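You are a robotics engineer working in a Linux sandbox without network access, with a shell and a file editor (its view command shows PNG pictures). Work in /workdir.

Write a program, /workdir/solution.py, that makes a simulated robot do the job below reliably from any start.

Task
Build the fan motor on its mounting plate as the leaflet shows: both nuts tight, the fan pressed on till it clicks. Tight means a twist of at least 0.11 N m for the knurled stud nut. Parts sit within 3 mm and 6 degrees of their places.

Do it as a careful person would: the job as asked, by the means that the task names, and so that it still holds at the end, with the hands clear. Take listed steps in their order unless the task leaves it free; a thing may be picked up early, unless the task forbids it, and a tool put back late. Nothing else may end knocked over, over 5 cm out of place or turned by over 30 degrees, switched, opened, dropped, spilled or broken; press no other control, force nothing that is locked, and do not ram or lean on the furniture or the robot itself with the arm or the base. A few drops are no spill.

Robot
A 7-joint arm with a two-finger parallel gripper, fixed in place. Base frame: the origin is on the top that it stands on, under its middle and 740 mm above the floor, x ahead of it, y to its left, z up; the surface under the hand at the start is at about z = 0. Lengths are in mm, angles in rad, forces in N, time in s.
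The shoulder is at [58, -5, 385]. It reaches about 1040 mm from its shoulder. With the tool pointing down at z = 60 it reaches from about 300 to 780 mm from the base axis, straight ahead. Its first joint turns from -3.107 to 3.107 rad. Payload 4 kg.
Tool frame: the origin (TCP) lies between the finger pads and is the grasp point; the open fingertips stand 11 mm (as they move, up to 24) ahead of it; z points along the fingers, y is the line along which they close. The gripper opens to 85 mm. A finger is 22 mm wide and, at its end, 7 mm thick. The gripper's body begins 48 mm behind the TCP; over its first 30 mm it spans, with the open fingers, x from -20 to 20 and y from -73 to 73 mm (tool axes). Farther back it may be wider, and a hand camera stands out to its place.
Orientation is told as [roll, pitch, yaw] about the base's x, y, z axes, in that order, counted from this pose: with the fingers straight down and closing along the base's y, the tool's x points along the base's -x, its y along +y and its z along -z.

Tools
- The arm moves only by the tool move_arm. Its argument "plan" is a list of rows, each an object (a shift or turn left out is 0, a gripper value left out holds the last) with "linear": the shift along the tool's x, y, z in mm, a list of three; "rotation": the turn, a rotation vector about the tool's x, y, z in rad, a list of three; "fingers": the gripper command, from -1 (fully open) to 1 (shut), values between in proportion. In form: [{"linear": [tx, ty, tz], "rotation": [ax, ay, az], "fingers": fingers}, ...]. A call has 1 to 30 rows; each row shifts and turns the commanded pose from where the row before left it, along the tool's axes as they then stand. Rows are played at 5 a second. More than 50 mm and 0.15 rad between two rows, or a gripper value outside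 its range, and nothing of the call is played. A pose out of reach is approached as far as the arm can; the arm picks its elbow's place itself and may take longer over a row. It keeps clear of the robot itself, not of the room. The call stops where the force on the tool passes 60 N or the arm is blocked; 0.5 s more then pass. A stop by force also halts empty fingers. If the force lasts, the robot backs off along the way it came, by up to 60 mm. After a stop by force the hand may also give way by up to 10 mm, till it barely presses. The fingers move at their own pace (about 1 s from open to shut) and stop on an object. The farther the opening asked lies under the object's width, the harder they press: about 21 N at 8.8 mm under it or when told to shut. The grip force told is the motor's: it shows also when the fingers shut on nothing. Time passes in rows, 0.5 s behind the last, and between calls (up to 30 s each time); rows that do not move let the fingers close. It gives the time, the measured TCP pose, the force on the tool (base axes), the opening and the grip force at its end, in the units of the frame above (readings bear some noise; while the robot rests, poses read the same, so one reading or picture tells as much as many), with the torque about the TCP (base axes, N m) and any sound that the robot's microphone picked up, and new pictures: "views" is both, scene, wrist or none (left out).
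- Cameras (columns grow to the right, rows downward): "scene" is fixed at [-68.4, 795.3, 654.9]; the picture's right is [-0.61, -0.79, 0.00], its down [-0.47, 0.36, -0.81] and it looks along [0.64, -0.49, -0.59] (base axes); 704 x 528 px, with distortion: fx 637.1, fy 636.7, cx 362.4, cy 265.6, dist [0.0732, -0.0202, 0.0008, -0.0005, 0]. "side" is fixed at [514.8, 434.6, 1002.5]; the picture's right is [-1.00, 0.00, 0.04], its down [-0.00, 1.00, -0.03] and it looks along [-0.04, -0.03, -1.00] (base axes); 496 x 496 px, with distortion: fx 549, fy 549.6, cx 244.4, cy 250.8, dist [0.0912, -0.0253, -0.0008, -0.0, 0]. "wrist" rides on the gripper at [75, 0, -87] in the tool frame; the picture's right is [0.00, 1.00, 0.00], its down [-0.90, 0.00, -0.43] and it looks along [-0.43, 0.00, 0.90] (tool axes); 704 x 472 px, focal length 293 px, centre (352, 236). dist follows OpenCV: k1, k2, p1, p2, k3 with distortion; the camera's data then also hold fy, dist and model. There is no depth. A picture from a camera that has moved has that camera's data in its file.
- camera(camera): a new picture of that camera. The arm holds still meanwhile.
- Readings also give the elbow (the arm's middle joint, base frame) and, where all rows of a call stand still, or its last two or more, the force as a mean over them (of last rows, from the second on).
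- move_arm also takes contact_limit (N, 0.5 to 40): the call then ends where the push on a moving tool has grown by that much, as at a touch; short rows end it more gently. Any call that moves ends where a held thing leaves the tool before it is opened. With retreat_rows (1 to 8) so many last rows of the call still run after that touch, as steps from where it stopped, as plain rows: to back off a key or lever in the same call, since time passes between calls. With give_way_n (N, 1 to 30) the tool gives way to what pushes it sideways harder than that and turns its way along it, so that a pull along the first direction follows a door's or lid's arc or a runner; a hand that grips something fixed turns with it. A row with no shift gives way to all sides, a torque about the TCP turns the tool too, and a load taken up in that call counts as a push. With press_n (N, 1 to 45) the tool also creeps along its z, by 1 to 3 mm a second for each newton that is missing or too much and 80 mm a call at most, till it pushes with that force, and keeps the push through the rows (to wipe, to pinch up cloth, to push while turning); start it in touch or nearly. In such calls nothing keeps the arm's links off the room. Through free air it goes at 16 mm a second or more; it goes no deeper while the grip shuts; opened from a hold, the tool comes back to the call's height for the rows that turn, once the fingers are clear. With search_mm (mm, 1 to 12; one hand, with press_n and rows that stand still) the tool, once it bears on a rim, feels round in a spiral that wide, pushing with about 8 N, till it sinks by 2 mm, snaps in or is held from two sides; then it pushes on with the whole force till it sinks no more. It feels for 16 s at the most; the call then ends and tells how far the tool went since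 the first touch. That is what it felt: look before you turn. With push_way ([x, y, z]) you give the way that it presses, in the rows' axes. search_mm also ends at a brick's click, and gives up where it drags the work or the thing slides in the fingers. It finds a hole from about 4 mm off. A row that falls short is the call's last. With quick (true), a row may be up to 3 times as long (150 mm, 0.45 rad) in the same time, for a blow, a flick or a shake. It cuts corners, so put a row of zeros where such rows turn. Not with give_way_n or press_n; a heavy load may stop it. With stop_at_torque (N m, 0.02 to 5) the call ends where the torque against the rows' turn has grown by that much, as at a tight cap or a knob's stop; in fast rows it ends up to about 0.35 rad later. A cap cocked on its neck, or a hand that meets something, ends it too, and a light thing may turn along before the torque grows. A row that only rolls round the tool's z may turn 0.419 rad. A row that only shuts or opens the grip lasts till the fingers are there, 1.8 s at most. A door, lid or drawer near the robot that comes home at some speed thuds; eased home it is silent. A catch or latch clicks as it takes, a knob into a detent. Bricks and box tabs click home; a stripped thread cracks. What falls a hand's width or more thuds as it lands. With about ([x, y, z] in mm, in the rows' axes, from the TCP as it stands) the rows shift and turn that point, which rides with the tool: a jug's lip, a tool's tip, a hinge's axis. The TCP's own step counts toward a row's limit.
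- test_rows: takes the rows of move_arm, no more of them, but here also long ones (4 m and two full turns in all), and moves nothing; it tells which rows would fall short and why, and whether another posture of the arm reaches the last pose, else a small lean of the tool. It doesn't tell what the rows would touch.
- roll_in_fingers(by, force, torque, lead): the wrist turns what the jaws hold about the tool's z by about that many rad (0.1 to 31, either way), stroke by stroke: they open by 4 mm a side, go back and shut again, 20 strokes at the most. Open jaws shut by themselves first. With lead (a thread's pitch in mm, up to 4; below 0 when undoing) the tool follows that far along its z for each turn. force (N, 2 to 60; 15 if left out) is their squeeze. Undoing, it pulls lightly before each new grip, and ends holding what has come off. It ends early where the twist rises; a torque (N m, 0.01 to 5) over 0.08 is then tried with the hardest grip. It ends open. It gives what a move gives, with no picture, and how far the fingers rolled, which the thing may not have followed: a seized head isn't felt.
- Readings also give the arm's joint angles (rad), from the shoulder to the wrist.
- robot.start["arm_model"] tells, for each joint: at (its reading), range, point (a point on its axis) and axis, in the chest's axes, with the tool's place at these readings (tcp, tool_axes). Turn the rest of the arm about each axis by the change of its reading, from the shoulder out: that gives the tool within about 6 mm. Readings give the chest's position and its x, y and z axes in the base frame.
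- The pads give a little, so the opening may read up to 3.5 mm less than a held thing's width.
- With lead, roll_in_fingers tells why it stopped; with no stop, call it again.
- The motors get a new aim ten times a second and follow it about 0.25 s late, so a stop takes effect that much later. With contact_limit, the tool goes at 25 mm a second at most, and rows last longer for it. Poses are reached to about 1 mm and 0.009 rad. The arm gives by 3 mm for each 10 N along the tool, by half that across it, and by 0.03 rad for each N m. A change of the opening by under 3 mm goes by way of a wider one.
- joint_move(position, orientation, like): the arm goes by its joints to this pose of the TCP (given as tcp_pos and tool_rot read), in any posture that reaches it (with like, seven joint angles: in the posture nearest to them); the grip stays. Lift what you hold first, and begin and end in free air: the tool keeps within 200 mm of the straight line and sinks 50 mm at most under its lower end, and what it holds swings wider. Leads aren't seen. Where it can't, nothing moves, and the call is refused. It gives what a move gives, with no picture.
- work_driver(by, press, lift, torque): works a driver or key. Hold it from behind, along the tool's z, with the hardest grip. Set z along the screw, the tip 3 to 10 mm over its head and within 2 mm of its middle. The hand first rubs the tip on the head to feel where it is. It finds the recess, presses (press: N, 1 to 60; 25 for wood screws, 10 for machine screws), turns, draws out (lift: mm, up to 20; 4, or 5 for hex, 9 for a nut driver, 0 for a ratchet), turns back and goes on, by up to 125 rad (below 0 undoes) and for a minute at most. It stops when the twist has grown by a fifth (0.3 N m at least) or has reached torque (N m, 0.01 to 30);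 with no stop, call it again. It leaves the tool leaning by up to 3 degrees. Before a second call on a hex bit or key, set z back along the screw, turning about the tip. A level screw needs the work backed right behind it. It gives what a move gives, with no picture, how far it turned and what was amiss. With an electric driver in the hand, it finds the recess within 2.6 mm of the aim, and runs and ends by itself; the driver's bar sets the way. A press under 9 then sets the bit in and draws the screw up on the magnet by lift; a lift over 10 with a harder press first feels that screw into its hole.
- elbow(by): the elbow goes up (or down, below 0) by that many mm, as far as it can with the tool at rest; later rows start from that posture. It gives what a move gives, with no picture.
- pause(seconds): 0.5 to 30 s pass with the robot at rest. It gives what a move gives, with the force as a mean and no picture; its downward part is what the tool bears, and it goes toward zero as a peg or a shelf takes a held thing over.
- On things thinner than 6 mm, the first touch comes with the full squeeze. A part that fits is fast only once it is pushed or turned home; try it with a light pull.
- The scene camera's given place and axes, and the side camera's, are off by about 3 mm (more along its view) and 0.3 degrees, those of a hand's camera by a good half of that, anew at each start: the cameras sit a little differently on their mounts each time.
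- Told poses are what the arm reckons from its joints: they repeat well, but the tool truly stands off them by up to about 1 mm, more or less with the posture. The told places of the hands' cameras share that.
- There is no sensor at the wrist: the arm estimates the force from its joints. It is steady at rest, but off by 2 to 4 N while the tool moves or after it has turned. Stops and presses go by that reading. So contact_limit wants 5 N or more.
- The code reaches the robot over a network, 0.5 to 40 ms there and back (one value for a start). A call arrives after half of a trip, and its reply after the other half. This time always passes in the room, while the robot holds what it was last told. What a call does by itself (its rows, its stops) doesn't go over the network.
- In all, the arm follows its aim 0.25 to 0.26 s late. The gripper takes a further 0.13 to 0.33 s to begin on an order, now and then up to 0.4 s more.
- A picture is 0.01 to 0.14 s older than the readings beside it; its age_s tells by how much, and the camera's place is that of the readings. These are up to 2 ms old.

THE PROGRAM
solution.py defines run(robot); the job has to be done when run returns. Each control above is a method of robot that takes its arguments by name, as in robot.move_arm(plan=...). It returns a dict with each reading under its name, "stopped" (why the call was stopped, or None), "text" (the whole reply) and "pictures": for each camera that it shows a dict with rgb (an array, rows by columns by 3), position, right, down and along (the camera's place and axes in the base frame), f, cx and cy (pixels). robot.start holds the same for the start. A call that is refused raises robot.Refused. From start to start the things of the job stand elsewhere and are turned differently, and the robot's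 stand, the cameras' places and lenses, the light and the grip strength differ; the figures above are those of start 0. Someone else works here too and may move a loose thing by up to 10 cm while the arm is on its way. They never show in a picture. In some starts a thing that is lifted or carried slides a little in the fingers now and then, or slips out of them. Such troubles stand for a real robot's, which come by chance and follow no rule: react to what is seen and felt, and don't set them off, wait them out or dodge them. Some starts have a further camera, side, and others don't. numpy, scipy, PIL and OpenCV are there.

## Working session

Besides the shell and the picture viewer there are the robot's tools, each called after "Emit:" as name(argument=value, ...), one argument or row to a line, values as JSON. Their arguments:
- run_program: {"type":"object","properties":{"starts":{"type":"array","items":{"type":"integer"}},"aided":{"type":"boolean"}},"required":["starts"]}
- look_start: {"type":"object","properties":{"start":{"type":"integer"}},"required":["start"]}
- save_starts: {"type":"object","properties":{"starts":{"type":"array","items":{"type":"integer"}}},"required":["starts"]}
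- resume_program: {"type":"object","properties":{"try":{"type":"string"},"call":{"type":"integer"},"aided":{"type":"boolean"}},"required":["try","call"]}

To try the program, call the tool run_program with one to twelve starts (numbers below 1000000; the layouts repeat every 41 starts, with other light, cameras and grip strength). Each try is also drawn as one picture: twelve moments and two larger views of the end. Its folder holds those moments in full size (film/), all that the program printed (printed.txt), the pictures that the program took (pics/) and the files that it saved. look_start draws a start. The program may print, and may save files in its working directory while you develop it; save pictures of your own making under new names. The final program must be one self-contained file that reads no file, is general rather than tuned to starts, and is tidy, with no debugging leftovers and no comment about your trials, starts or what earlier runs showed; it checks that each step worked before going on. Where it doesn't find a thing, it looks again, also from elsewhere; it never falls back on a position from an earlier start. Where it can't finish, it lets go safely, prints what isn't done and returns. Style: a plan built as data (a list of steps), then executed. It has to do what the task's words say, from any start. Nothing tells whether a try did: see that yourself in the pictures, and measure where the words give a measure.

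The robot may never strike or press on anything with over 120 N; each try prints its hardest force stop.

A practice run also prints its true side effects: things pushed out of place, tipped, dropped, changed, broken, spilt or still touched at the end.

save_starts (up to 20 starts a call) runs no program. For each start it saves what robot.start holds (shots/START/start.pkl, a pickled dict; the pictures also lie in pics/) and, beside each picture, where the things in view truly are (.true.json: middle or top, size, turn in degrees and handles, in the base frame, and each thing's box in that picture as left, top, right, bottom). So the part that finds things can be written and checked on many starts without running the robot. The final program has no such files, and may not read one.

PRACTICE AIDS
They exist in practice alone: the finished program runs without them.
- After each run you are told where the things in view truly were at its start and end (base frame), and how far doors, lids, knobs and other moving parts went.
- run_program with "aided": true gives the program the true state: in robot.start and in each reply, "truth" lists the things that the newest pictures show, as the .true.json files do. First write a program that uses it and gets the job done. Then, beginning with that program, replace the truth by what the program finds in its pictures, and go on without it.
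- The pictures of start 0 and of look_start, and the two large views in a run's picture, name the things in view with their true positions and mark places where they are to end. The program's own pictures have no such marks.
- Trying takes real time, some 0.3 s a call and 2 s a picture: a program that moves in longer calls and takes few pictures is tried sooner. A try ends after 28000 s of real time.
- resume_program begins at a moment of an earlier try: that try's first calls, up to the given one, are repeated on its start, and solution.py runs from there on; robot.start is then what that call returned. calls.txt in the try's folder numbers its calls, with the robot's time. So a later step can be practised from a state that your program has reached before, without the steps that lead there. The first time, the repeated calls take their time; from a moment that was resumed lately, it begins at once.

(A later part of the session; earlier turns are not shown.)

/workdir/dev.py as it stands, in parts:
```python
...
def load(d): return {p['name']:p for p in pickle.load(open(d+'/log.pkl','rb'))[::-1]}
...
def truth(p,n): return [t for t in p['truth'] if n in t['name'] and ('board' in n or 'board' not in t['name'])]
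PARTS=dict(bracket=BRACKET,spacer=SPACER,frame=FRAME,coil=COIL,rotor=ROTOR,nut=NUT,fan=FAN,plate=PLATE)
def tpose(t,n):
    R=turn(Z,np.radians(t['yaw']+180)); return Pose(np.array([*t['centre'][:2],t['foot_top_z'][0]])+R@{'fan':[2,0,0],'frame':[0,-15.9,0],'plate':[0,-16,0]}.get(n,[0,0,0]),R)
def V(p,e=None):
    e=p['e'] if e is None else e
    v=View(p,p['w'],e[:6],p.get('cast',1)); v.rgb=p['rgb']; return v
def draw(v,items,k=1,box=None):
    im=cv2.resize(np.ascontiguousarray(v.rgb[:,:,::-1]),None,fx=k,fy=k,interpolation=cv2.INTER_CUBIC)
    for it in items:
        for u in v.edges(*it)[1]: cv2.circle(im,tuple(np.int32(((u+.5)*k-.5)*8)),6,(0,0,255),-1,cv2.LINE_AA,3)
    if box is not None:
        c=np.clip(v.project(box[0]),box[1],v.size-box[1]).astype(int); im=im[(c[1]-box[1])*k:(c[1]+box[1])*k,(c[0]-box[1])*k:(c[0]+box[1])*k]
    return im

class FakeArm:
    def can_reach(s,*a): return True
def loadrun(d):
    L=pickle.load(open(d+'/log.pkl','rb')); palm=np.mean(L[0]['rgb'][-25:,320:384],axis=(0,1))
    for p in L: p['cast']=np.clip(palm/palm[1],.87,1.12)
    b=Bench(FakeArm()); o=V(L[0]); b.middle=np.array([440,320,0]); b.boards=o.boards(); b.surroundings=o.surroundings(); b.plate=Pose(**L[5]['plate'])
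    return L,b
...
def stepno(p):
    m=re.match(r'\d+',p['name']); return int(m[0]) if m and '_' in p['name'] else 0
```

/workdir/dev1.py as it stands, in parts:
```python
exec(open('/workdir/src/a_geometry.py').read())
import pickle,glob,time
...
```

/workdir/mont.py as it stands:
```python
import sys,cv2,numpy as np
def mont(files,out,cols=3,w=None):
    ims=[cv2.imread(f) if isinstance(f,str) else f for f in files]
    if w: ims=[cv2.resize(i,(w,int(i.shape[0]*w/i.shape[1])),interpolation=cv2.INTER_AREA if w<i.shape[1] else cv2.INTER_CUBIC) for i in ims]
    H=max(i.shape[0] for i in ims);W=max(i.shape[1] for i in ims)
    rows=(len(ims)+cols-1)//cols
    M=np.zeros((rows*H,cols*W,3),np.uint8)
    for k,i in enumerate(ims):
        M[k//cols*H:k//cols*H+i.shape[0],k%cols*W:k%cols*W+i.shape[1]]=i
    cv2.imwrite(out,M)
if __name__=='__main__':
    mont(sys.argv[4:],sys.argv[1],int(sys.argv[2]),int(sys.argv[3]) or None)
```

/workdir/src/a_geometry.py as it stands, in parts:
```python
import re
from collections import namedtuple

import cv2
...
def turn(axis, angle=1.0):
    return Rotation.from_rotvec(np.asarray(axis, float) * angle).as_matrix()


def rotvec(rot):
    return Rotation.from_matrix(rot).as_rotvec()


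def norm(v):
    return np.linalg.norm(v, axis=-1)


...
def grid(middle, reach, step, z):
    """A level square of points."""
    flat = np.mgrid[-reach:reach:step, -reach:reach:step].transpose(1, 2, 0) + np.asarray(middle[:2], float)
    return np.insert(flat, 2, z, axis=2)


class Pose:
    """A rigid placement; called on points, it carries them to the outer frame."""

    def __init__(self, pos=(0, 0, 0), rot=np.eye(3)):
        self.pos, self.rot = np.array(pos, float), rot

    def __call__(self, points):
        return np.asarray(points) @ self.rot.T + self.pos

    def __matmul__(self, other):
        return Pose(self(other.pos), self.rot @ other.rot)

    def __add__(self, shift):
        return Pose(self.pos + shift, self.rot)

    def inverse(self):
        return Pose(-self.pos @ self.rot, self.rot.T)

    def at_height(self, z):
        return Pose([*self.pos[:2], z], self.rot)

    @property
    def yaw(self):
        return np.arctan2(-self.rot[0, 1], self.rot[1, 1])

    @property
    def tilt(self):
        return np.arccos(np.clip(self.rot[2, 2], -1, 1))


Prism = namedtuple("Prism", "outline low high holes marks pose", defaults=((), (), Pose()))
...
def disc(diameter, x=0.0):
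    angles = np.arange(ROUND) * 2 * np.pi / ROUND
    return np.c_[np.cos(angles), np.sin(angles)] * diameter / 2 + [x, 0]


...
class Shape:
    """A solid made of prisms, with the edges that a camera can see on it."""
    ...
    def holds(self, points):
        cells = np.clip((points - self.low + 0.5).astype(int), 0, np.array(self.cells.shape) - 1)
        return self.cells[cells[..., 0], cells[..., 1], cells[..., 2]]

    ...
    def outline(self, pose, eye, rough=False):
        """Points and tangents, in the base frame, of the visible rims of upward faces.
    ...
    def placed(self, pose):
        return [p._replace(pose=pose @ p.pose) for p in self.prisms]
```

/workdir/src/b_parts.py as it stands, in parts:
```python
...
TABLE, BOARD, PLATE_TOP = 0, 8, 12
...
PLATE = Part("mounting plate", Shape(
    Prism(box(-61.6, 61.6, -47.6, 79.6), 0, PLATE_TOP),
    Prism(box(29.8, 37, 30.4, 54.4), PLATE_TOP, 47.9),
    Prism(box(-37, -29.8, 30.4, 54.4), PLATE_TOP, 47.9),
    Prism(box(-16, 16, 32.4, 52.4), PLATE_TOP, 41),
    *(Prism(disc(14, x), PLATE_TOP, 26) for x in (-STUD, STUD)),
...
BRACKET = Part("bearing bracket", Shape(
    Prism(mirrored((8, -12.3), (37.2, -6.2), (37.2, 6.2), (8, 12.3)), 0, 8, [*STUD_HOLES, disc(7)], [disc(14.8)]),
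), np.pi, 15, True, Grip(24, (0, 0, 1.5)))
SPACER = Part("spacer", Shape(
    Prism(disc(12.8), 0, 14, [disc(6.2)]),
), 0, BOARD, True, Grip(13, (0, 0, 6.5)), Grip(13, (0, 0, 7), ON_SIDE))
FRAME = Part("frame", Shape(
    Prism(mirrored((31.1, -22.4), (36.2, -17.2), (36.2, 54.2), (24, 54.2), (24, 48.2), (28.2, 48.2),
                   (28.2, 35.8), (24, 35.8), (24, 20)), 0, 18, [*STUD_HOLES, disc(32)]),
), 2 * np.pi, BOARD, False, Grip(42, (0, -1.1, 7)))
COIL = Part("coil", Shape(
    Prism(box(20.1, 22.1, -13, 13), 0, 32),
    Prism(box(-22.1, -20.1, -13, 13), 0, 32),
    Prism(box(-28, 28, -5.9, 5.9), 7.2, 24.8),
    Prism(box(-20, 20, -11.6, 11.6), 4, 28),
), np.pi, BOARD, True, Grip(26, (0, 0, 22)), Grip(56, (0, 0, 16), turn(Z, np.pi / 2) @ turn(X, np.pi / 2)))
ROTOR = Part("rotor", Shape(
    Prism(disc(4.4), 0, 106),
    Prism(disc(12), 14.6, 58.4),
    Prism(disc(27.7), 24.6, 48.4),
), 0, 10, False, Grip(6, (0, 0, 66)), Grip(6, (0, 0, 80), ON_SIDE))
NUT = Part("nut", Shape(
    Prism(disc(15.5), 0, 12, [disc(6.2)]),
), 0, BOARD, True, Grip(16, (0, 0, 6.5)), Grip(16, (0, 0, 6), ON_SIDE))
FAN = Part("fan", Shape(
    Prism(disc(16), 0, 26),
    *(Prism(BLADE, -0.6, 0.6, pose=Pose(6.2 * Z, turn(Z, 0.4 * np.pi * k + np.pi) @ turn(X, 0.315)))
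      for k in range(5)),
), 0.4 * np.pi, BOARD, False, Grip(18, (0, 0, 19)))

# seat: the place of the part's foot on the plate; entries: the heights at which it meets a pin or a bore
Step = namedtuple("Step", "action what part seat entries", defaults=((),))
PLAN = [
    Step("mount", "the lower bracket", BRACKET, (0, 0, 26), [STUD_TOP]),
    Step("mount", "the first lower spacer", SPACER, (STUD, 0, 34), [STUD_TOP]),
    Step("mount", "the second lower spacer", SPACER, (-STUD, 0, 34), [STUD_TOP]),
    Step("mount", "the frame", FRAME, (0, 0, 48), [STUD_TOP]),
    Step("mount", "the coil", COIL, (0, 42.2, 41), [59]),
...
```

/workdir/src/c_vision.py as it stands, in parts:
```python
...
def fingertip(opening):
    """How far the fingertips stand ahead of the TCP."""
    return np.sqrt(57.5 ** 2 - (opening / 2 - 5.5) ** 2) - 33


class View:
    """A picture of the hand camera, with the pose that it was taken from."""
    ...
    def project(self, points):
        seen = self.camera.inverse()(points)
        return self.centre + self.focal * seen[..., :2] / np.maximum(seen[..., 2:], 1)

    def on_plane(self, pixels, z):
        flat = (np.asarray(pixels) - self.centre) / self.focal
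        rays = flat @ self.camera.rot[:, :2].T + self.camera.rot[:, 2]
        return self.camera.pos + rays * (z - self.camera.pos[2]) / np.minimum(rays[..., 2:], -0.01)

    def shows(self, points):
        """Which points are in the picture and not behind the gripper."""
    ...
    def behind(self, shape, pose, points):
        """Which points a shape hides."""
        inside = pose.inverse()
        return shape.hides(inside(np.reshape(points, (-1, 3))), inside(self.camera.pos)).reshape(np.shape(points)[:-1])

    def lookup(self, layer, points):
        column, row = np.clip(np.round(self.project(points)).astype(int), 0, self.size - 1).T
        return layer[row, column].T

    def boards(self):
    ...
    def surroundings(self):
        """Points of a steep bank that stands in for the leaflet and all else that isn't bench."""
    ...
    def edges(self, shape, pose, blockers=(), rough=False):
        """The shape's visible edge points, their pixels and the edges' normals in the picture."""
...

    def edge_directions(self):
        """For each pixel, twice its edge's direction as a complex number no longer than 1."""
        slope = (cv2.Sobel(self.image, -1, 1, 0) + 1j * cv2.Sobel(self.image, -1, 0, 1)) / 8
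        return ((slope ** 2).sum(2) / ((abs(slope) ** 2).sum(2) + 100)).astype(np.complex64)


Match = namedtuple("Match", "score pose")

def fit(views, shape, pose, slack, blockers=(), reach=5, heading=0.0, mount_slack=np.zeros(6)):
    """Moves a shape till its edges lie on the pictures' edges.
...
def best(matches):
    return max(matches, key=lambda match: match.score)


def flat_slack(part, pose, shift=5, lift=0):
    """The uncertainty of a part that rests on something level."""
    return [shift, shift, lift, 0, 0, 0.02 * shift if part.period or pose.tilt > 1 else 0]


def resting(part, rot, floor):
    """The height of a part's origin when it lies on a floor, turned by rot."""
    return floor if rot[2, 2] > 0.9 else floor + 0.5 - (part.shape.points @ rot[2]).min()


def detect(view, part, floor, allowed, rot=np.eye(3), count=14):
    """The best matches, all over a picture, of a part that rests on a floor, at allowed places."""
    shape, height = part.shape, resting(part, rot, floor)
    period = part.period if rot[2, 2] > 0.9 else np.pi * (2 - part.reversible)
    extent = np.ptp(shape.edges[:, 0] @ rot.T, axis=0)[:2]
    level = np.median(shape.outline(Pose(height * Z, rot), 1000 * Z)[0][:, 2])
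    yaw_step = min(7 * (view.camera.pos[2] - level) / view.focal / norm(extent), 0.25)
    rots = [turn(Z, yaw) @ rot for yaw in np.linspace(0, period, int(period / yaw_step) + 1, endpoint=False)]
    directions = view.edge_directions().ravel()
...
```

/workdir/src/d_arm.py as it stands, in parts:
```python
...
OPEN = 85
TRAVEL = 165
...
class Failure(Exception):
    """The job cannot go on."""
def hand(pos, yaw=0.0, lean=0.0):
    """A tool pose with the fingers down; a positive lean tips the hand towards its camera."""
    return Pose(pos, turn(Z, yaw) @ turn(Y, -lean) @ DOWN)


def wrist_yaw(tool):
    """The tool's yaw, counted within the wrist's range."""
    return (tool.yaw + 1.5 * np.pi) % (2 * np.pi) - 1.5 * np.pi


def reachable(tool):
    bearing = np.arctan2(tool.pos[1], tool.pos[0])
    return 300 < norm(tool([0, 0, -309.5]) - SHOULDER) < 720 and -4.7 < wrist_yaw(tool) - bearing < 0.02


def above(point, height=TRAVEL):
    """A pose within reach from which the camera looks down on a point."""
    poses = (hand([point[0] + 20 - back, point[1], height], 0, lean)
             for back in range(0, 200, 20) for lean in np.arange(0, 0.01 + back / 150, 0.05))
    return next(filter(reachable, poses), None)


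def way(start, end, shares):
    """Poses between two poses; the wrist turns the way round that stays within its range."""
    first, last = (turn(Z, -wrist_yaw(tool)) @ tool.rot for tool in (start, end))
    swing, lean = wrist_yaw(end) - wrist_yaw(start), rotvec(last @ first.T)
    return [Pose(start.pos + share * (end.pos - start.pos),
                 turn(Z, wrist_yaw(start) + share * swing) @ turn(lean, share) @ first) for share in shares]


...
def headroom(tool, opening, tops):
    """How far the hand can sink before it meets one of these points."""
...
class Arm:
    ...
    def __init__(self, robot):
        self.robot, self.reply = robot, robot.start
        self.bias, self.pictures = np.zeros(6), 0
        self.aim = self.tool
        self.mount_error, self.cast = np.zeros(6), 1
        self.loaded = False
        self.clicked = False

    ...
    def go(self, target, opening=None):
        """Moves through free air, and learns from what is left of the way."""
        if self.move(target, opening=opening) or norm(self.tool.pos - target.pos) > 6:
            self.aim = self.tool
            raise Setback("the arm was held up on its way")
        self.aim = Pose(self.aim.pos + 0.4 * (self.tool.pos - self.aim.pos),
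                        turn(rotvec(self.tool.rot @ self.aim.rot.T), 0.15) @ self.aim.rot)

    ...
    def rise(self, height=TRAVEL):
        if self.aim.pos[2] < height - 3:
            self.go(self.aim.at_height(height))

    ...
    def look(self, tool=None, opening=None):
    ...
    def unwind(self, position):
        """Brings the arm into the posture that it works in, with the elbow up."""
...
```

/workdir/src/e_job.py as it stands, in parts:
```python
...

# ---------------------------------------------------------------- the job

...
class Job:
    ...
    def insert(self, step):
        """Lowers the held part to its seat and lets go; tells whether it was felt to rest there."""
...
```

```bash
cd /workdir; python3 - <<'E'
s=open('src/a_geometry.py').read()
s=s.replace('''import re
from collections import namedtuple
''','''"""Builds the fan motor on its mounting plate.

PLAN lists the leaflet's steps. The parts and the plate are found by fitting their shapes to pictures of
the hand camera. Each step is checked by feel, sight or sound, and is taken up again if it has gone wrong.
"""

import re
from collections import namedtuple
from functools import cached_property
''')
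s=s.replace('''    @property
    def yaw(self):''','''    def turned(self, rot, about):
        """Turned to a new orientation, with one of its own points staying in place."""
        return Pose(self(about) - rot @ about, rot)

    @property
    def yaw(self):''')
open('src/a_geometry.py','w').write(s)

s=open('src/c_vision.py').read()
old=s[s.index('    def edge_directions'):s.index('Match = namedtuple')]
new='''    @cached_property
    def directions(self):
        """For each pixel, twice its edge's direction as a complex number no longer than 1."""
        slope = (cv2.Sobel(self.image, -1, 1, 0) + 1j * cv2.Sobel(self.image, -1, 0, 1)) / 8
        return ((slope ** 2).sum(2) / ((abs(slope) ** 2).sum(2) + 100)).astype(np.complex64)

    def likeness(self, shape, pose, shifts=((0, 0),)):
        """How well the picture's edge directions agree with a shape's, for each shift in pixels."""
        _, pixels, normals = self.edges(shape, pose, rough=True)
        some, stride = slice(None, None, len(pixels) // 70 + 1), np.array([1, self.size[0]])
        index = np.round(pixels[some]).astype(int) @ stride + (shifts @ stride)[:, None]
        return (self.directions.take(index, mode="clip") @ (normals[some] @ [1, -1j]) ** 2).real / index.shape[1]


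'''
s=s.replace(old,new)
old=s[s.index('def detect('):]
new='''def guesses(view, part, floor, allowed, lie=np.eye(3), count=20):
    """The likeliest poses, all over a picture, of a part that rests on a floor at an allowed place."""
    shape, height = part.shape, resting(part, lie, floor)
    period = part.period if lie[2, 2] > 0.9 else np.pi * (2 - part.reversible)
    extent = norm(np.ptp(shape.edges[:, 0] @ lie.T, axis=0)[:2])
    level = np.median(shape.outline(Pose(height * Z, lie), 1000 * Z)[0][:, 2])
    yaw_step = min(7 * (view.camera.pos[2] - level) / view.focal / extent, 0.25)
    rots = [turn(Z, yaw) @ lie for yaw in np.linspace(0, period, int(period / yaw_step) + 1, endpoint=False)]
    tile = 48 if extent > 45 else 20
    shifts = np.mgrid[0:tile:2, 0:tile:2].reshape(2, -1).T - tile // 2

    def under(pixel, rot):
        return Pose(view.on_plane(pixel, level) - rot @ shape.middle, rot).at_height(height)

    found = []
    for column, row in np.mgrid[0:view.size[0]:tile, 0:int(0.7 * view.size[1]):tile].reshape(2, -1).T:
        if np.count_nonzero(~view.ground[row:row + tile, column:column + tile]) >= 8:
            middle = np.array([column, row]) + tile // 2
            for rot in rots:
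                scores = view.likeness(shape, under(middle, rot), shifts)
                found.append((scores.max(), middle + shifts[scores.argmax()], rot))

    poses = []
    for _, pixel, rot in sorted(found, key=lambda f: -f[0])[:60 * count]:
        pose = under(pixel, rot)
        known = any(norm(pose.pos - p.pos) < 8 and norm(pose.rot[0] - p.rot[0]) < 0.4 for p in poses)
        if len(poses) < count and not known and allowed(pose) and view.shows(pose(shape.edges[:, 0])).mean() > 0.7:
            poses.append(pose)
    return poses


'''
s=s.replace(old,new)
s=s.replace('''    return max(matches, key=lambda match: match.score)''','''    return max(matches, key=lambda match: match.score, default=Match(0, None))''')
open('src/c_vision.py','w').write(s)

s=open('src/d_arm.py').read()
old=s[s.index('def above('):s.index('def way(')]
new='''def above(point, height=TRAVEL):
    """A pose within reach from which the camera looks down on a point; None if there is none."""
    poses = (hand([point[0] + 20 - back, point[1], height], 0, lean)
             for back in sorted(range(-120, 200, 20), key=abs)
             for lean in np.arange(0, 0.01 + max(back, 0) / 150, 0.05))
    return next(filter(reachable, poses), None)


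'''
s=s.replace(old,new)
s=s.replace('''> 6:
            self.aim = self.tool
''','''> 6:
''')
open('src/d_arm.py','w').write(s)
E
cat > src/e_bench.py <<'E'
# ---------------------------------------------------------------- finding things

SEEN, SURE = 0.42, 0.6
LEANS = sorted([*np.linspace(-0.4, 0.4, 41), 0.5, 0.65, -0.5, -0.65, -0.9], key=abs)


def grip_for(part, pose):
    return part.fallen if part.fallen and pose.tilt > 0.8 else part.grip


def is_round(part):
    """Whether the part is round where it is gripped."""
    return part.period < np.pi


def slant(part, held):
    """The angle between the fingers and the downward axis of a part held at this pose."""
    along = -held.rot[2, 2]
    return np.arccos(np.clip(abs(along) if part.reversible else along, -1, 1))


def grasp_on(point, width, floor, yaw, lean):
    """The tool pose that has the pads' lower end on a point, with the fingertips off the floor."""
    tool = hand(point, yaw, lean) @ Pose([-10 * np.sin(lean), 0, 4 - fingertip(width)])
    return tool + max(0, floor + 1.5 - tool([11 * np.sign(lean), 0, fingertip(width)])[2]) * Z


class Bench:
    """What is known of the plate and the loose parts, and the looking that keeps it up to date."""

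    def __init__(self, arm):
        self.arm = arm
        self.motor = PLATE.shape
        self.plate = self.middle = self.surroundings = None
        self.boards = []
        self.sighted = []
        self.tried = []

    def survey(self):
        """Finds the plate and the parts from high up, beginning where the scene camera shows the boards."""
        arm = self.arm
        boards = View(arm.robot.start["pictures"]["scene"]).boards()
        spots = [np.mean(boards, axis=0)] if len(boards) == 2 else []
        spots += [520 * turn(Z, bearing)[:, 0] for bearing in (0.6, 1.0, 0.2)]
        arm.unwind([*spots[0][:2], 380])
        for spot in spots:
            overview = arm.look(hand(spot - 25 * Y, -np.pi / 2).at_height(340), OPEN)
            self.middle, self.boards, self.surroundings = spot, overview.boards(), overview.surroundings()
            score, plate = self.spot_plate(overview)
            if score > 0.35 and self.calibrate(overview, plate):
                views = [arm.look(tool) for tool in (above(board, 200) for board in self.boards) if tool]
                for part in PARTS:
                    self.note(views, part, [part.grip])
                return
            arm.rise(340)
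        raise Failure("the mounting plate is not to be seen")

    def calibrate(self, overview, plate):
        """Looks at the plate from three sides, for its place and for how the camera sits on the hand."""
        middle = plate(PLATE.shape.middle)
        views = [self.arm.look(hand(middle + 15 * turn(Z, yaw)[:, 0], yaw).at_height(150))
                 for yaw in (-np.pi / 2, -np.pi, 0)]
        for reach in (12, 5):
            score, plate = fit([*views, overview], PLATE.shape, plate, [10, 10, 0.7, 0, 0, 0.2], reach=reach,
                               mount_slack=[2, 2, 3, 0.003, 0.003, 0.003])
        if score > 0.5:
            self.plate, self.arm.mount_error = plate, overview.mount_error
        return score > 0.5

    def on_bench(self, point):
        clear = norm(self.surroundings[:, :2] - point[:2]).min(initial=99) > 6
        return clear and norm(point - self.middle) < 440 and above(point) is not None

    def on_plate(self, point):
        return PLATE.shape.holds(self.plate.inverse()([*point[:2], PLATE_TOP / 2]))

    def obstacles(self):
        """The tops of the leaflet and of the loose parts that are known for sure."""
        tops = [part.shape.tops(match.pose) for part, match in self.sighted if match.score > SURE]
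        return np.concatenate([self.surroundings, *tops])

    def spot_plate(self, view):
        poses = guesses(view, PLATE, TABLE, lambda pose: self.on_bench(pose.pos), count=8)
        return best(fit([view], self.motor, pose.turned(turn(Z, yaw) @ pose.rot, PLATE.shape.middle),
                        flat_slack(PLATE, pose)) for pose in poses for yaw in np.arange(4) * np.pi / 2)

    def track_plate(self, view, load=()):
        """Follows the plate, which is loose, in a new picture, and tells whether it is still near its place."""
        blockers = [(self.motor, self.plate), *load]
        score, plate = fit([view], PLATE.shape, self.plate, [3, 3, 1, 0, 0, 0.02], blockers)
        if score > 0.5:
            self.plate = plate.at_height(self.plate.pos[2])
        return score > 0.5

    def find_plate(self):
        """Looks for the plate round where it last stood."""
        for view in self.look_round(self.plate(PLATE.shape.middle), 260):
            score, plate = self.spot_plate(view)
            if score > SEEN:
                self.plate = plate
                return
        raise Failure("the mounting plate is no longer to be seen")

    def look_round(self, first, height):
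        """Yields views of the bench, beginning at a point."""
        known = sorted([*self.boards, self.plate.pos], key=lambda spot: norm(spot - first))
        shifts = (0, 0, 0), (-70, 90, 0), (90, -30, 0), (-70, -30, 0), (90, 90, 0)
        for spot in (first, *(spot + shift for shift in shifts for spot in known)):
            tool = above(spot, height)
            if tool and headroom(tool, OPEN, self.surroundings) > 0:
                self.arm.rise(height)
                yield self.arm.look(tool, None if self.arm.loaded else OPEN)

    def standing_out(self, view, part, pose):
        """How far a view bears out that a thing of this outline lies there by itself, from 0 to 1."""
        middle = pose(part.shape.middle)
        if not self.on_bench(middle) or view.behind(self.motor, self.plate, middle):
            return 0
        points = grid(middle, norm(part.shape.size) / 2 + 10, 1.5, middle[2])
        beyond = points + 0.5 * (points - view.camera.pos)
        own, ground = view.behind(part.shape, pose, beyond), view.lookup(view.ground, points)
        ring = ndimage.binary_dilation(own, iterations=3) & ~ndimage.binary_dilation(own) & view.shows(points)
        clear = ground[ring] | view.behind(self.motor, self.plate, beyond[ring])
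        filled = ~ground[ndimage.binary_erosion(own)]
        return min(1, *((share.sum() + 1) / (len(share) + 1) / 0.8 for share in (clear, filled))) ** 2

    def note(self, views, part, grips):
        """Keeps the likely places of a part: the sure ones first, and those by their distance from the plate."""
        matches = [self.settle([view], part, pose) for view in views for grip in grips
                   for pose in guesses(view, part, BOARD, lambda p: self.standing_out(view, part, p) > 0.5, grip.rot)]
        middle, distinct = part.shape.middle, []
        for match in sorted(matches, key=lambda m: -m.score):
            if match.score > SEEN and all(norm(match.pose(middle) - m.pose(middle)) > norm(part.shape.size) / 2
                                          for m in distinct):
                distinct.append(match)
        distinct.sort(key=lambda m: (-min(m.score, SURE), norm(m.pose.pos - self.plate.pos)))
        self.forget(part)
        self.sighted += [(part, match) for match in distinct]

    def forget(self, part):
        self.sighted = [sighting for sighting in self.sighted if sighting[0] is not part]

    def sightings(self, part, first):
        """Yields places where a part may be: those known, then those from new pictures, beginning at a point."""
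        views = self.look_round(first, 200)
        while True:
            index = next((i for i, (kind, _) in enumerate(self.sighted) if kind is part), None)
            if index is not None:
                pose = self.sighted.pop(index)[1].pose
                if sum(norm(pose(part.shape.middle) - place) < 10 for place in self.tried) < 3:
                    self.tried.append(pose(part.shape.middle))
                    yield pose
            elif view := next(views, None):
                self.note([view], part, [grip for grip in (part.grip, part.fallen) if grip])
            else:
                return

    def settle(self, views, part, pose):
        """Fits a part on the floor that suits the views best, or propped on something if that suits far better."""
        shape, lie, blockers = part.shape, grip_for(part, pose).rot, [(self.motor, self.plate)]
        level = pose.turned(turn(Z, Pose(rot=pose.rot @ lie.T).yaw) @ lie, shape.middle)
        sight = views[-1].camera.pos - pose(shape.middle)
        floors = {PLATE_TOP} if self.on_plate(pose(shape.middle)) else {part.stock, BOARD, TABLE}
        starts = [level + sight / sight[2] * (resting(part, lie, floor) - level.pos[2]) for floor in floors]
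        match = best(fit(views, shape, start @ Pose(x * X), flat_slack(part, level), blockers)
                     for start in starts for x in ((0, -2, 2) if part is COIL else (0,)))
        if 0.25 < match.score < 0.7 and (len(views) > 1 or norm(shape.size) > 40):
            starts = [match.pose.turned(turn(axis, 0.22) @ match.pose.rot, shape.middle) for axis in (X, Y, -X, -Y)]
            free = best(fit(views, shape, start, [5, 5, 3, 0.1, 0.1, 0.1], blockers) for start in (pose, *starts))
            propped = Pose(rot=free.pose.rot @ lie.T).tilt > 0.05 and -3 < free.pose(shape.points)[:, 2].min() < 20
            if propped and free.score > match.score + 0.08:
                match = free
        score, pose = match
        if is_round(part) and pose.tilt > 0.8:
            score = (score + views[-1].likeness(shape, pose)[0]) / 2
        return Match(score * self.standing_out(views[-1], part, pose), pose)

    def clutter(self, view, part, pose, floor):
        """Points over whatever lies round a part."""
        points = grid(pose(part.shape.middle), 70, 2, floor)
        own = ndimage.binary_dilation(view.behind(part.shape, pose, points), iterations=2)
        bare = view.lookup(view.ground if floor > TABLE + 3 else view.table, points)
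        return points[ndimage.binary_opening(~(own | bare | view.behind(self.motor, self.plate, points - 3 * Z)))] + 12 * Z

    def choose_grasp(self, part, pose, view):
        """The grasp that has room, is in reach and holds the part nearest to upright; None if there is none."""
        grip = grip_for(part, pose)
        floor = min(pose(part.shape.points)[:, 2].min() - 0.4, PLATE_TOP if self.on_plate(pose.pos) else BOARD)
        any_way = is_round(part) and grip is part.grip
        yaws = np.arange(12) * np.pi / 6 if any_way else Pose(rot=pose.rot @ grip.rot.T).yaw + np.array([0, np.pi])
        tools = [grasp_on(pose(grip.point), grip.width, floor, yaw, lean) for yaw in yaws for lean in LEANS]
        motor, obstacles = self.motor.tops(self.plate), self.obstacles()
        clutter, opening = self.clutter(view, part, pose, floor), grip.width + 10

        def cost(tool):
            return (10 * np.sqrt(slant(part, tool.inverse() @ pose)) + 0.3 * abs(wrist_yaw(tool))
                    + 12 * (headroom(tool, opening, obstacles) < 0)
                    + 4 * (headroom(tool, opening, clutter) < 0) + (headroom(tool, opening + 8, clutter) < 0))

        return next((tool for tool in sorted(filter(reachable, tools), key=cost)
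                     if headroom(tool, opening, motor) > -1 and self.arm.can_reach(tool + 100 * Z, tool)), None)

    def approach(self, part, pose):
        """Brings the open fingers over a sighted part. Gives its pose and the grasp, or None if it isn't there."""
        arm = self.arm
        arm.rise()
        far = arm.look(above(pose(part.shape.middle)), OPEN)
        for near in (False, True):
            score, pose = self.settle([arm.look(), far] if near else [far], part, pose)
            grasp = score > SEEN and self.choose_grasp(part, pose, far)
            if not grasp:
                return None
            self.hover(part, pose, grasp)
        return pose, grasp

    def hover(self, part, pose, grasp):
        grip = grip_for(part, pose)
        over = grasp + (pose(part.shape.points)[:, 2].max(initial=34) - pose(grip.point)[2] + 14) * Z
        if norm(over.pos - self.arm.aim.pos) > 15 or norm(rotvec(over.rot @ self.arm.aim.rot.T)) > 0.1:
            self.arm.rise()
            self.arm.go(over.at_height(max(over.pos[2], TRAVEL)), grip.width + 10)
        self.arm.go(over, grip.width + 10)

    def free_spot(self):
        """The middle of the widest bare stretch of table near the plate."""
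        view = next(self.look_round(self.plate.pos, 260))
        floor = grid(self.plate.pos, 260, 5, TABLE)
        bare = ndimage.binary_closing(view.lookup(view.table, floor)) & view.shows(floor)
        merit = np.minimum(5 * ndimage.distance_transform_edt(bare), 75) - 0.1 * norm(floor - self.plate.pos)
        spots = floor.reshape(-1, 3)[np.argsort(-merit.ravel())]
        return next(spot for spot in spots if all(reachable(hand(spot * share + 50 * Z)) for share in (0.85, 1.08)))


E
python3 - <<'E'
s=open('/workdir/src/e_job.py').read()
open('/workdir/src/f_job.py','w').write(s[s.index('# ---------------------------------------------------------------- the job'):])
s=open('/workdir/src/b_parts.py').read()
s=s.replace('''# seat: the place''','''PARTS = BRACKET, SPACER, FRAME, COIL, ROTOR, NUT, FAN

# seat: the place''')
open('/workdir/src/b_parts.py','w').write(s)
E
cd /workdir; mv src/e_job.py old_e_job.py; sed -i 's/^PARTS=dict/PN=dict/' dev.py
cat > t16.py <<'E'
exec(open('dev.py').read())
from multiprocessing import Pool
D=[d for d in pickle.load(open('drops.pkl','rb')) if len(sys.argv)<2 or d['n'] in sys.argv[1:]]
def job(s):
    L,b=loadrun(f'runs/020_start{s}'); N={p['name']:p for p in L}; out=[]
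    for d in D:
        if d['s']!=s: continue
        part=PN[d['n']]; P=[N[p['name']] for p in d['pics']]; vs=[V(p) for p in P]; t0=time.time(); b.sighted=[]
        b.note(vs[:1],part,[g for g in(part.grip,part.fallen) if g]); dt=time.time()-t0
        c=np.array(d['t']['centre']); line=f"{s} {d['tag']} tilt{d['t']['tilt']} {dt:.1f}s:"; hit=None
        for _,m in b.sighted:
            mid=m.pose(part.shape.middle); e=norm((mid-c)[:2])
            lab='*' if e<6 else 't' if any(norm((mid-t['centre'])[:2])<6 for t in truth(P[0],d['n'])) else 'F'
            line+=f" {lab}{m.score:.2f}/{np.degrees(m.pose.tilt):.0f}"
            if lab=='*': hit=m
        items=[]
        if hit:
            m=b.settle(vs[-1:],part,hit.pose); line+=f" -> {m.score:.2f}/{np.degrees(m.pose.tilt):.0f} {np.round(m.pose(part.shape.middle)-c,1)}"; items=[(part.shape,m.pose)]
        k=norm(part.shape.size)<40
        out.append((line,cv2.resize(draw(vs[-1],items,4 if k else 2,(c,25 if k else 80)),(200,200),interpolation=cv2.INTER_AREA)))
    return out
R=sum(Pool(2).map(job,range(21,26),1),[])
for l,_ in R: print(l)
mont([i for _,i in R],'v/a.png',7)
E
python3 t16.py
```

```text
21 0spacer tilt180 4.3s: *0.73/0 t0.85/0 t0.83/0 t0.86/0 -> 0.85/0 [0.  0.2 0. ]
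21 1spacer tilt90 3.4s: t0.73/0 *0.60/90 t0.72/0 t0.86/0 -> 0.62/90 [ 0.9  0.  -7.5]
21 2nut tilt0 3.0s: *0.79/0 F0.61/90 t0.78/0 F0.46/0 F0.46/90 F0.45/90 F0.43/0 -> 0.80/0 [-0.5  0.4  0. ]
21 3spacer tilt90 3.3s: t0.69/0 *0.66/90 t0.67/90 t0.91/0 F0.42/90 -> 0.54/90 [-0.7  0.6 -0.5]
21 4rotor tilt82 86.6s:
21 6coil tilt90 17.4s:
21 7bracket tilt166 8.1s: *0.73/11 t0.63/0 -> 0.80/12 [-0.6  0.8  2.2]
21 9frame tilt0 46.1s: *0.79/0 -> 0.80/0 [0.7 1.7 0. ]
22 0spacer tilt180 3.5s: *0.91/0 t0.88/0 t0.97/0 t0.77/0 F0.43/90 -> 0.90/0 [ 2.9  0.7 -8. ]
22 1spacer tilt90 3.4s: t0.88/0 t0.93/0 t0.96/0 *0.50/90 F0.45/0 F0.44/90 -> 0.65/90 [ 3.1  0.8 -7.5]
22 2nut tilt0 3.3s: *0.94/0 F0.47/90 -> 0.94/0 [0.6 0.1 0. ]
22 3spacer tilt0 3.6s: *0.88/0 t0.95/0 t0.62/90 t0.88/0 F0.44/90 -> 0.88/0 [0.1 0.2 0. ]
22 4rotor tilt95 40.4s: *0.50/95 -> 0.43/90 [-2.4 -0.5  6.5]
22 5nut tilt0 2.9s: t0.89/0 *0.95/0 F0.52/0 F0.52/90 F0.51/90 -> 0.96/0 [1.  0.3 0. ]
22 6coil tilt59 15.7s: *0.82/114 -> 0.81/109 [0.5 0.2 0.5]
22 7bracket tilt15 5.5s: *0.72/0 t0.70/0 -> 0.76/0 [-1.6  0.5  6. ]
22 8fan tilt9 20.4s: *0.85/9 -> 0.85/9 [ 2.2 -1.8 -0.9]
22 9frame tilt0 46.2s: *0.94/0 -> 0.93/0 [1.4 0.5 0. ]
23 0spacer tilt0 3.9s: *0.92/0 t0.89/0 t0.97/0 t0.85/0 F0.47/90 F0.44/0 F0.44/90 -> 0.86/0 [ 1.1  0.  -8. ]
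23 1spacer tilt90 4.1s: t0.97/0 t0.97/0 t0.89/0 *0.51/90 F0.45/0 -> 0.56/90 [-0.3 -1.2 -0.5]
23 2nut tilt90 3.4s: *0.76/90 t0.95/0 F0.48/0 F0.45/0 -> 0.79/90 [-0.8  0.5 -0.5]
23 3spacer tilt90 4.1s: F0.62/0 t0.94/0 *0.64/90 t0.92/0 t0.52/90 F0.47/0 F0.44/0 -> 0.67/90 [-0.7  0.4 -0.5]
23 4rotor tilt90 66.4s: *0.55/90 F0.42/16 -> 0.60/90 [-0.7 -0.4  0.5]
23 6coil tilt0 14.7s: F0.47/90 F0.46/0
23 7bracket tilt90 7.0s:
23 8fan tilt14 16.0s:
23 9frame tilt4 16.9s: *0.91/0 -> 0.87/0 [-0.6 -0.2 -3. ]
24 0spacer tilt30 3.4s: t0.84/0 t0.94/0 t0.84/0 *0.49/0 F0.46/0 F0.43/90 -> 0.54/0 [ 4.4 -3.8 -2. ]
24 1spacer tilt0 3.7s: *0.86/0 t0.67/0 F0.42/90 F0.42/0 -> 0.82/0 [-0.7 -0.9  0. ]
24 2nut tilt90 3.3s: t0.96/0 *0.61/90 -> 0.65/90 [ 0.3 -1.3 -0.5]
24 3spacer tilt0 3.7s: *0.84/0 t0.89/0 t0.68/0 F0.51/90 -> 0.00/0 [-0.2 -1.4  0. ]
24 4rotor tilt88 47.0s: *0.54/90 -> 0.58/90 [ 0.3 -1.1 -1.5]
24 7bracket tilt0 8.3s:
24 8fan tilt7 11.0s: *0.78/7 -> 0.80/7 [-4.1 -2.5 -0.3]
24 9frame tilt32 38.9s:
25 2nut tilt90 3.2s: *0.58/90 F0.48/0 -> 0.59/90 [-0.9 -1.1 -0.5]
25 3spacer tilt0 3.4s: *0.70/0 t0.89/0 t0.73/0 t0.75/0 F0.60/90 F0.49/90 -> 0.79/0 [ 1.4 -1.2 -8. ]
25 4rotor tilt86 34.9s: F0.43/13
25 6coil tilt0 24.6s: *0.77/13 F0.42/0 -> 0.78/0 [-0.4 -1.3  0. ]
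25 8fan tilt20 10.4s:
25 9frame tilt0 51.4s: *0.92/0 -> 0.90/0 [-0.6 -1.4  0. ]
```

View /workdir/v/a.png

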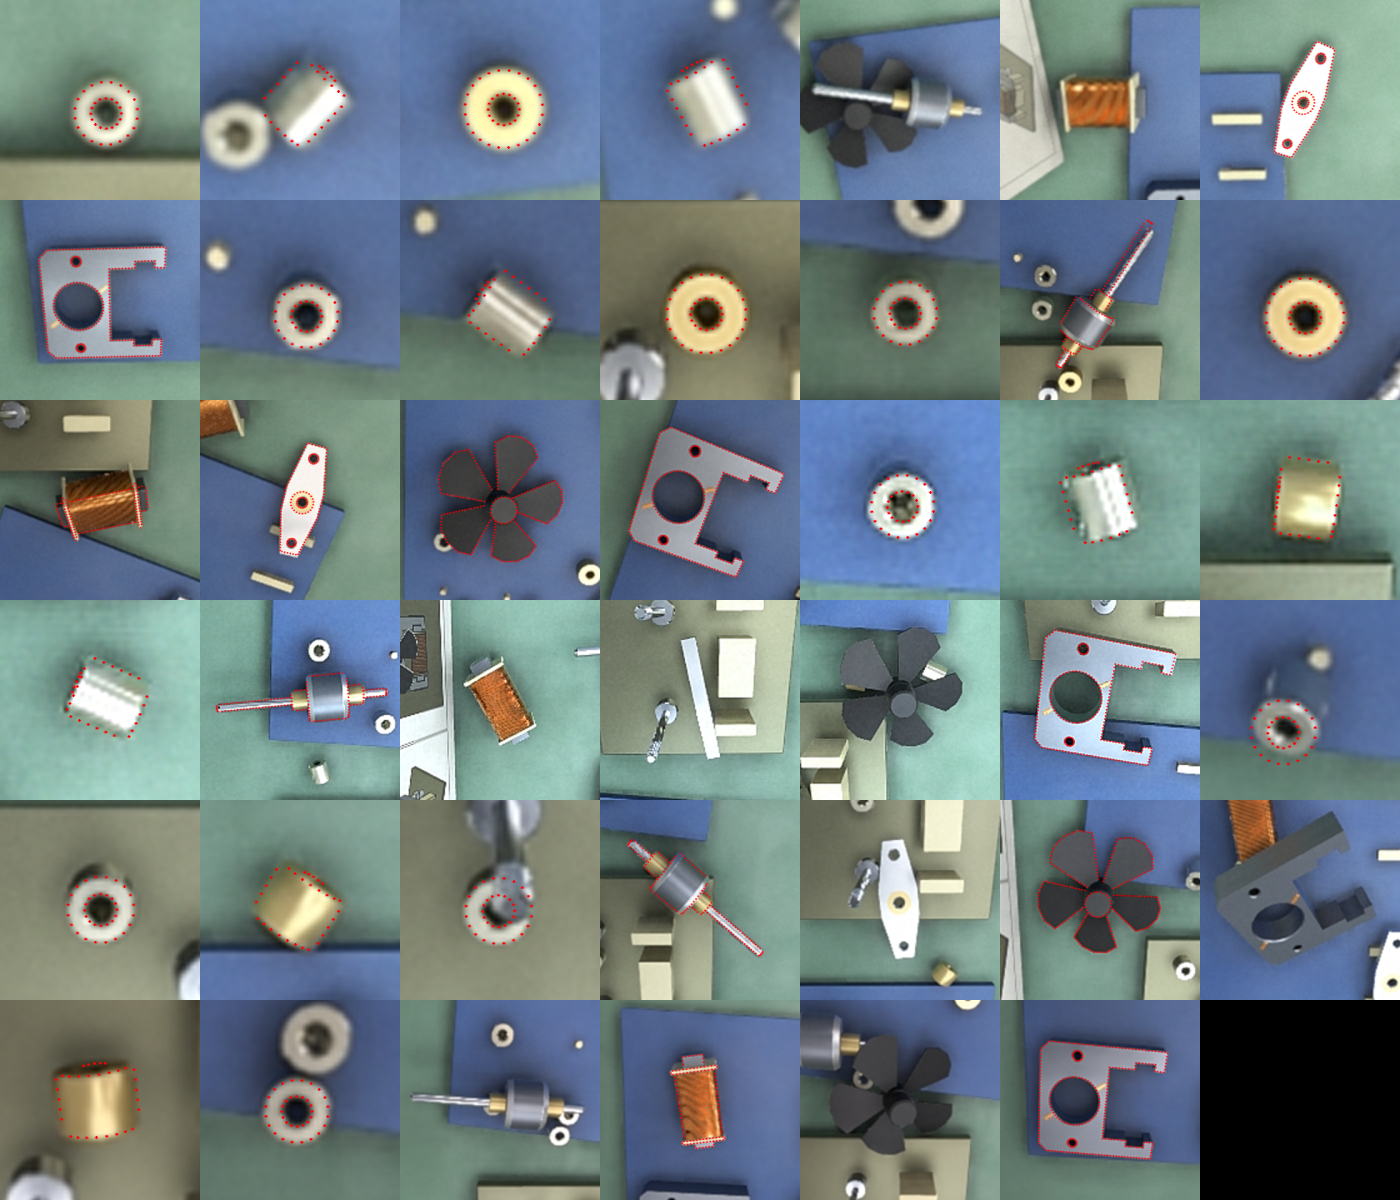

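```bash
cd /workdir; python3 - <<'E'
s=open('src/c_vision.py').read()
s=s.replace('''    def lookup(self, layer, points):
        column, row = np.clip(np.round(self.project(points)).astype(int), 0, self.size - 1).T
        return layer[row, column].T
''','''    def cells(self, points):
        """The rows and the columns in which points appear."""
        pixels = np.clip(np.round(self.project(points)).astype(int), 0, self.size - 1)
        return pixels[..., 1], pixels[..., 0]

    def silhouette(self, shape, pose):
        mask = np.zeros(self.ground.shape, np.uint8)
        for prism in shape.placed(pose):
            low, high = (np.int32(16 * self.project(prism.pose(np.insert(prism.outline, 2, z, axis=1))))
                         for z in (prism.low, prism.high))
            for face in (low, high, *np.stack([low, high, np.roll(high, 1, 0), np.roll(low, 1, 0)], 1)):
                cv2.fillPoly(mask, [face], 1, shift=4)
        return mask
''')
import re
s=re.sub(r'self\.lookup\((self\.\w+), floor\)',r'\1[self.cells(floor)]',s)
old=s[s.index('    poses = []\n'):]
s=s.replace(old,'''    poses = []
    for _, pixel, rot in sorted(found, key=lambda f: -f[0])[:30 * count]:
        pose = under(pixel, rot)
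        known = any(norm(pose.pos - p.pos) < 8 and norm(pose.rot[0] - p.rot[0]) < 0.4 for p in poses)
        if not known and allowed(pose(shape.middle)) and view.shows(pose(shape.edges[:, 0])).mean() > 0.7:
            poses.append(pose)
        if len(poses) == count:
            break
    return poses


''').replace('lie=np.eye(3), count=20','lie=np.eye(3), count=40')
open('src/c_vision.py','w').write(s)
s=open('src/e_bench.py').read()
old=s[s.index('    def standing_out'):s.index('        middle, distinct')]
s=s.replace(old,'''    def standing_out(self, view, part, pose):
        """How far a view bears out that a thing of this outline lies there by itself, from 0 to 1."""
        own, square = view.silhouette(part.shape, pose), np.ones((3, 3))
        ring = np.argwhere(cv2.dilate(own, square, iterations=4) > cv2.dilate(own, square))[::4]
        around = view.on_plane(ring[:, ::-1], TABLE)
        clear = (view.ground[tuple(ring.T)] | view.behind(self.motor, self.plate, around))[view.shows(around)]
        filled = ~view.ground[cv2.erode(own, square) > 0]
        unhidden = ~view.behind(self.motor, self.plate, pose(part.shape.points[::len(part.shape.points) // 50]))
        return min(1, *((test.sum() + 1) / (len(test) + 1) / 0.75 for test in (clear, filled, unhidden))) ** 2

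    def note(self, views, part, grips):
        """Keeps the likely places of a part: the sure ones first, and those by their distance from the plate."""
        matches = []
        for view, grip in product(views, grips):
            poses = guesses(view, part, BOARD, self.on_bench, grip.rot)
            alone = (pose for pose in poses if self.standing_out(view, part, pose) > 0.5)
            matches += [self.settle([view], part, pose) for pose in islice(alone, 12 if is_small(part) else 4)]
''')
s=s.replace("view.lookup(view.ground if floor > TABLE + 3 else view.table, points)","(view.ground if floor > TABLE + 3 else view.table)[view.cells(points)]").replace("view.lookup(view.table, floor)","view.table[view.cells(floor)]")
s=s.replace("lambda pose: self.on_bench(pose.pos), count=8","self.on_bench, count=8").replace("norm(shape.size) > 40)","not is_small(part))")
s=s.replace('''def slant(''','''def is_small(part):
    return norm(part.shape.size) < 40


def slant(''')
open('src/e_bench.py','w').write(s)
s=open('src/a_geometry.py').read().replace("import cached_property\n","import cached_property\nfrom itertools import islice, product\n"); open('src/a_geometry.py','w').write(s)
E
cat > t17.py <<'E'
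exec(open('dev.py').read())
def rotor(tip=4.4,sh=6,c=2,sl=12,s0=14.6,s1=58.4,f=27.7,b0=24.6,b1=48.4,bd=30,bc=2):
    return Shape(Prism(disc(tip),0,106),Prism(disc(sh),c,106-c),Prism(disc(sl),s0,s1),Prism(disc(f),b0,b1),Prism(disc(bd),b0+bc,b1-bc))
A=[];B=[];C=[]
for d in pickle.load(open('drops.pkl','rb')):
    if d['n']=='rotor':
        v=V(d['pics'][-1]); c=np.array(d['t']['centre']); S=rotor()
        m=best(fit([v],S,Pose(c-R@[0,0,53],R),[3,3,0,0,0,.1]) for R in (turn(Z,y)@turn(Y,np.radians(d['t']['tilt'])) for y in np.arange(0,6.3,.1))); A.append((v,m.pose,[3,3,.3,0,0,.1]))
for d in sorted(glob.glob('runs/019_*'))[1:]:
    L,b=loadrun(d); P=[p for p in L if stepno(p)==5]
    for p in P[-4:-2]: B.append((V(p),tpose(truth(p,'rotor')[0],'rotor'),[3,3,0,0,0,0]))
    p=P[-2]; v=V(p); C.append((v,v.tool@Pose(**p['held']),[.2,1,5,0,0,0]))
def ev(S): return np.array([np.mean([fit([v],S,p,s).score for v,p,s in G]) for G in (A,B,C)])
np.set_printoptions(precision=3); print(ev(ROTOR.shape))
k=dict(tip=4.4,sh=6,c=2,sl=12,s0=14.6,s1=58.4,f=27.7,b0=24.6,b1=48.4,bd=30,bc=2); cur=ev(rotor(**k)); print(cur)
for st in(.8,.3):
  for n in k:
    for sg in(1,-1):
        imp=False
        while True:
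            k2=dict(k); k2[n]=round(k[n]+sg*st,2); r=ev(rotor(**k2))
            if r.sum()>cur.sum()+.003: k,cur,imp=k2,r,True
            else: break
        if imp: break
  print(k,cur)
S=rotor(**k); mont([draw(v,[(S,fit([v],S,p,s).pose)],3,(p([0,0,53]),80)) for v,p,s in A[2:5]+B[:2]+C[:1]],'v/a.png',3)
E
python3 t17.py
```

```text
[0.577 0.891 0.596]
[0.468 0.679 0.406]
{'tip': 4.4, 'sh': 2.0, 'c': 2, 'sl': 12, 's0': 13.8, 's1': 59.2, 'f': 26.9, 'b0': 24.6, 'b1': 47.6, 'bd': 30.8, 'bc': 2} [0.549 0.633 0.761]
{'tip': 4.4, 'sh': 2.0, 'c': 2, 'sl': 12, 's0': 13.8, 's1': 59.2, 'f': 26.9, 'b0': 24.6, 'b1': 48.2, 'bd': 30.8, 'bc': 2.6} [0.583 0.651 0.824]
```

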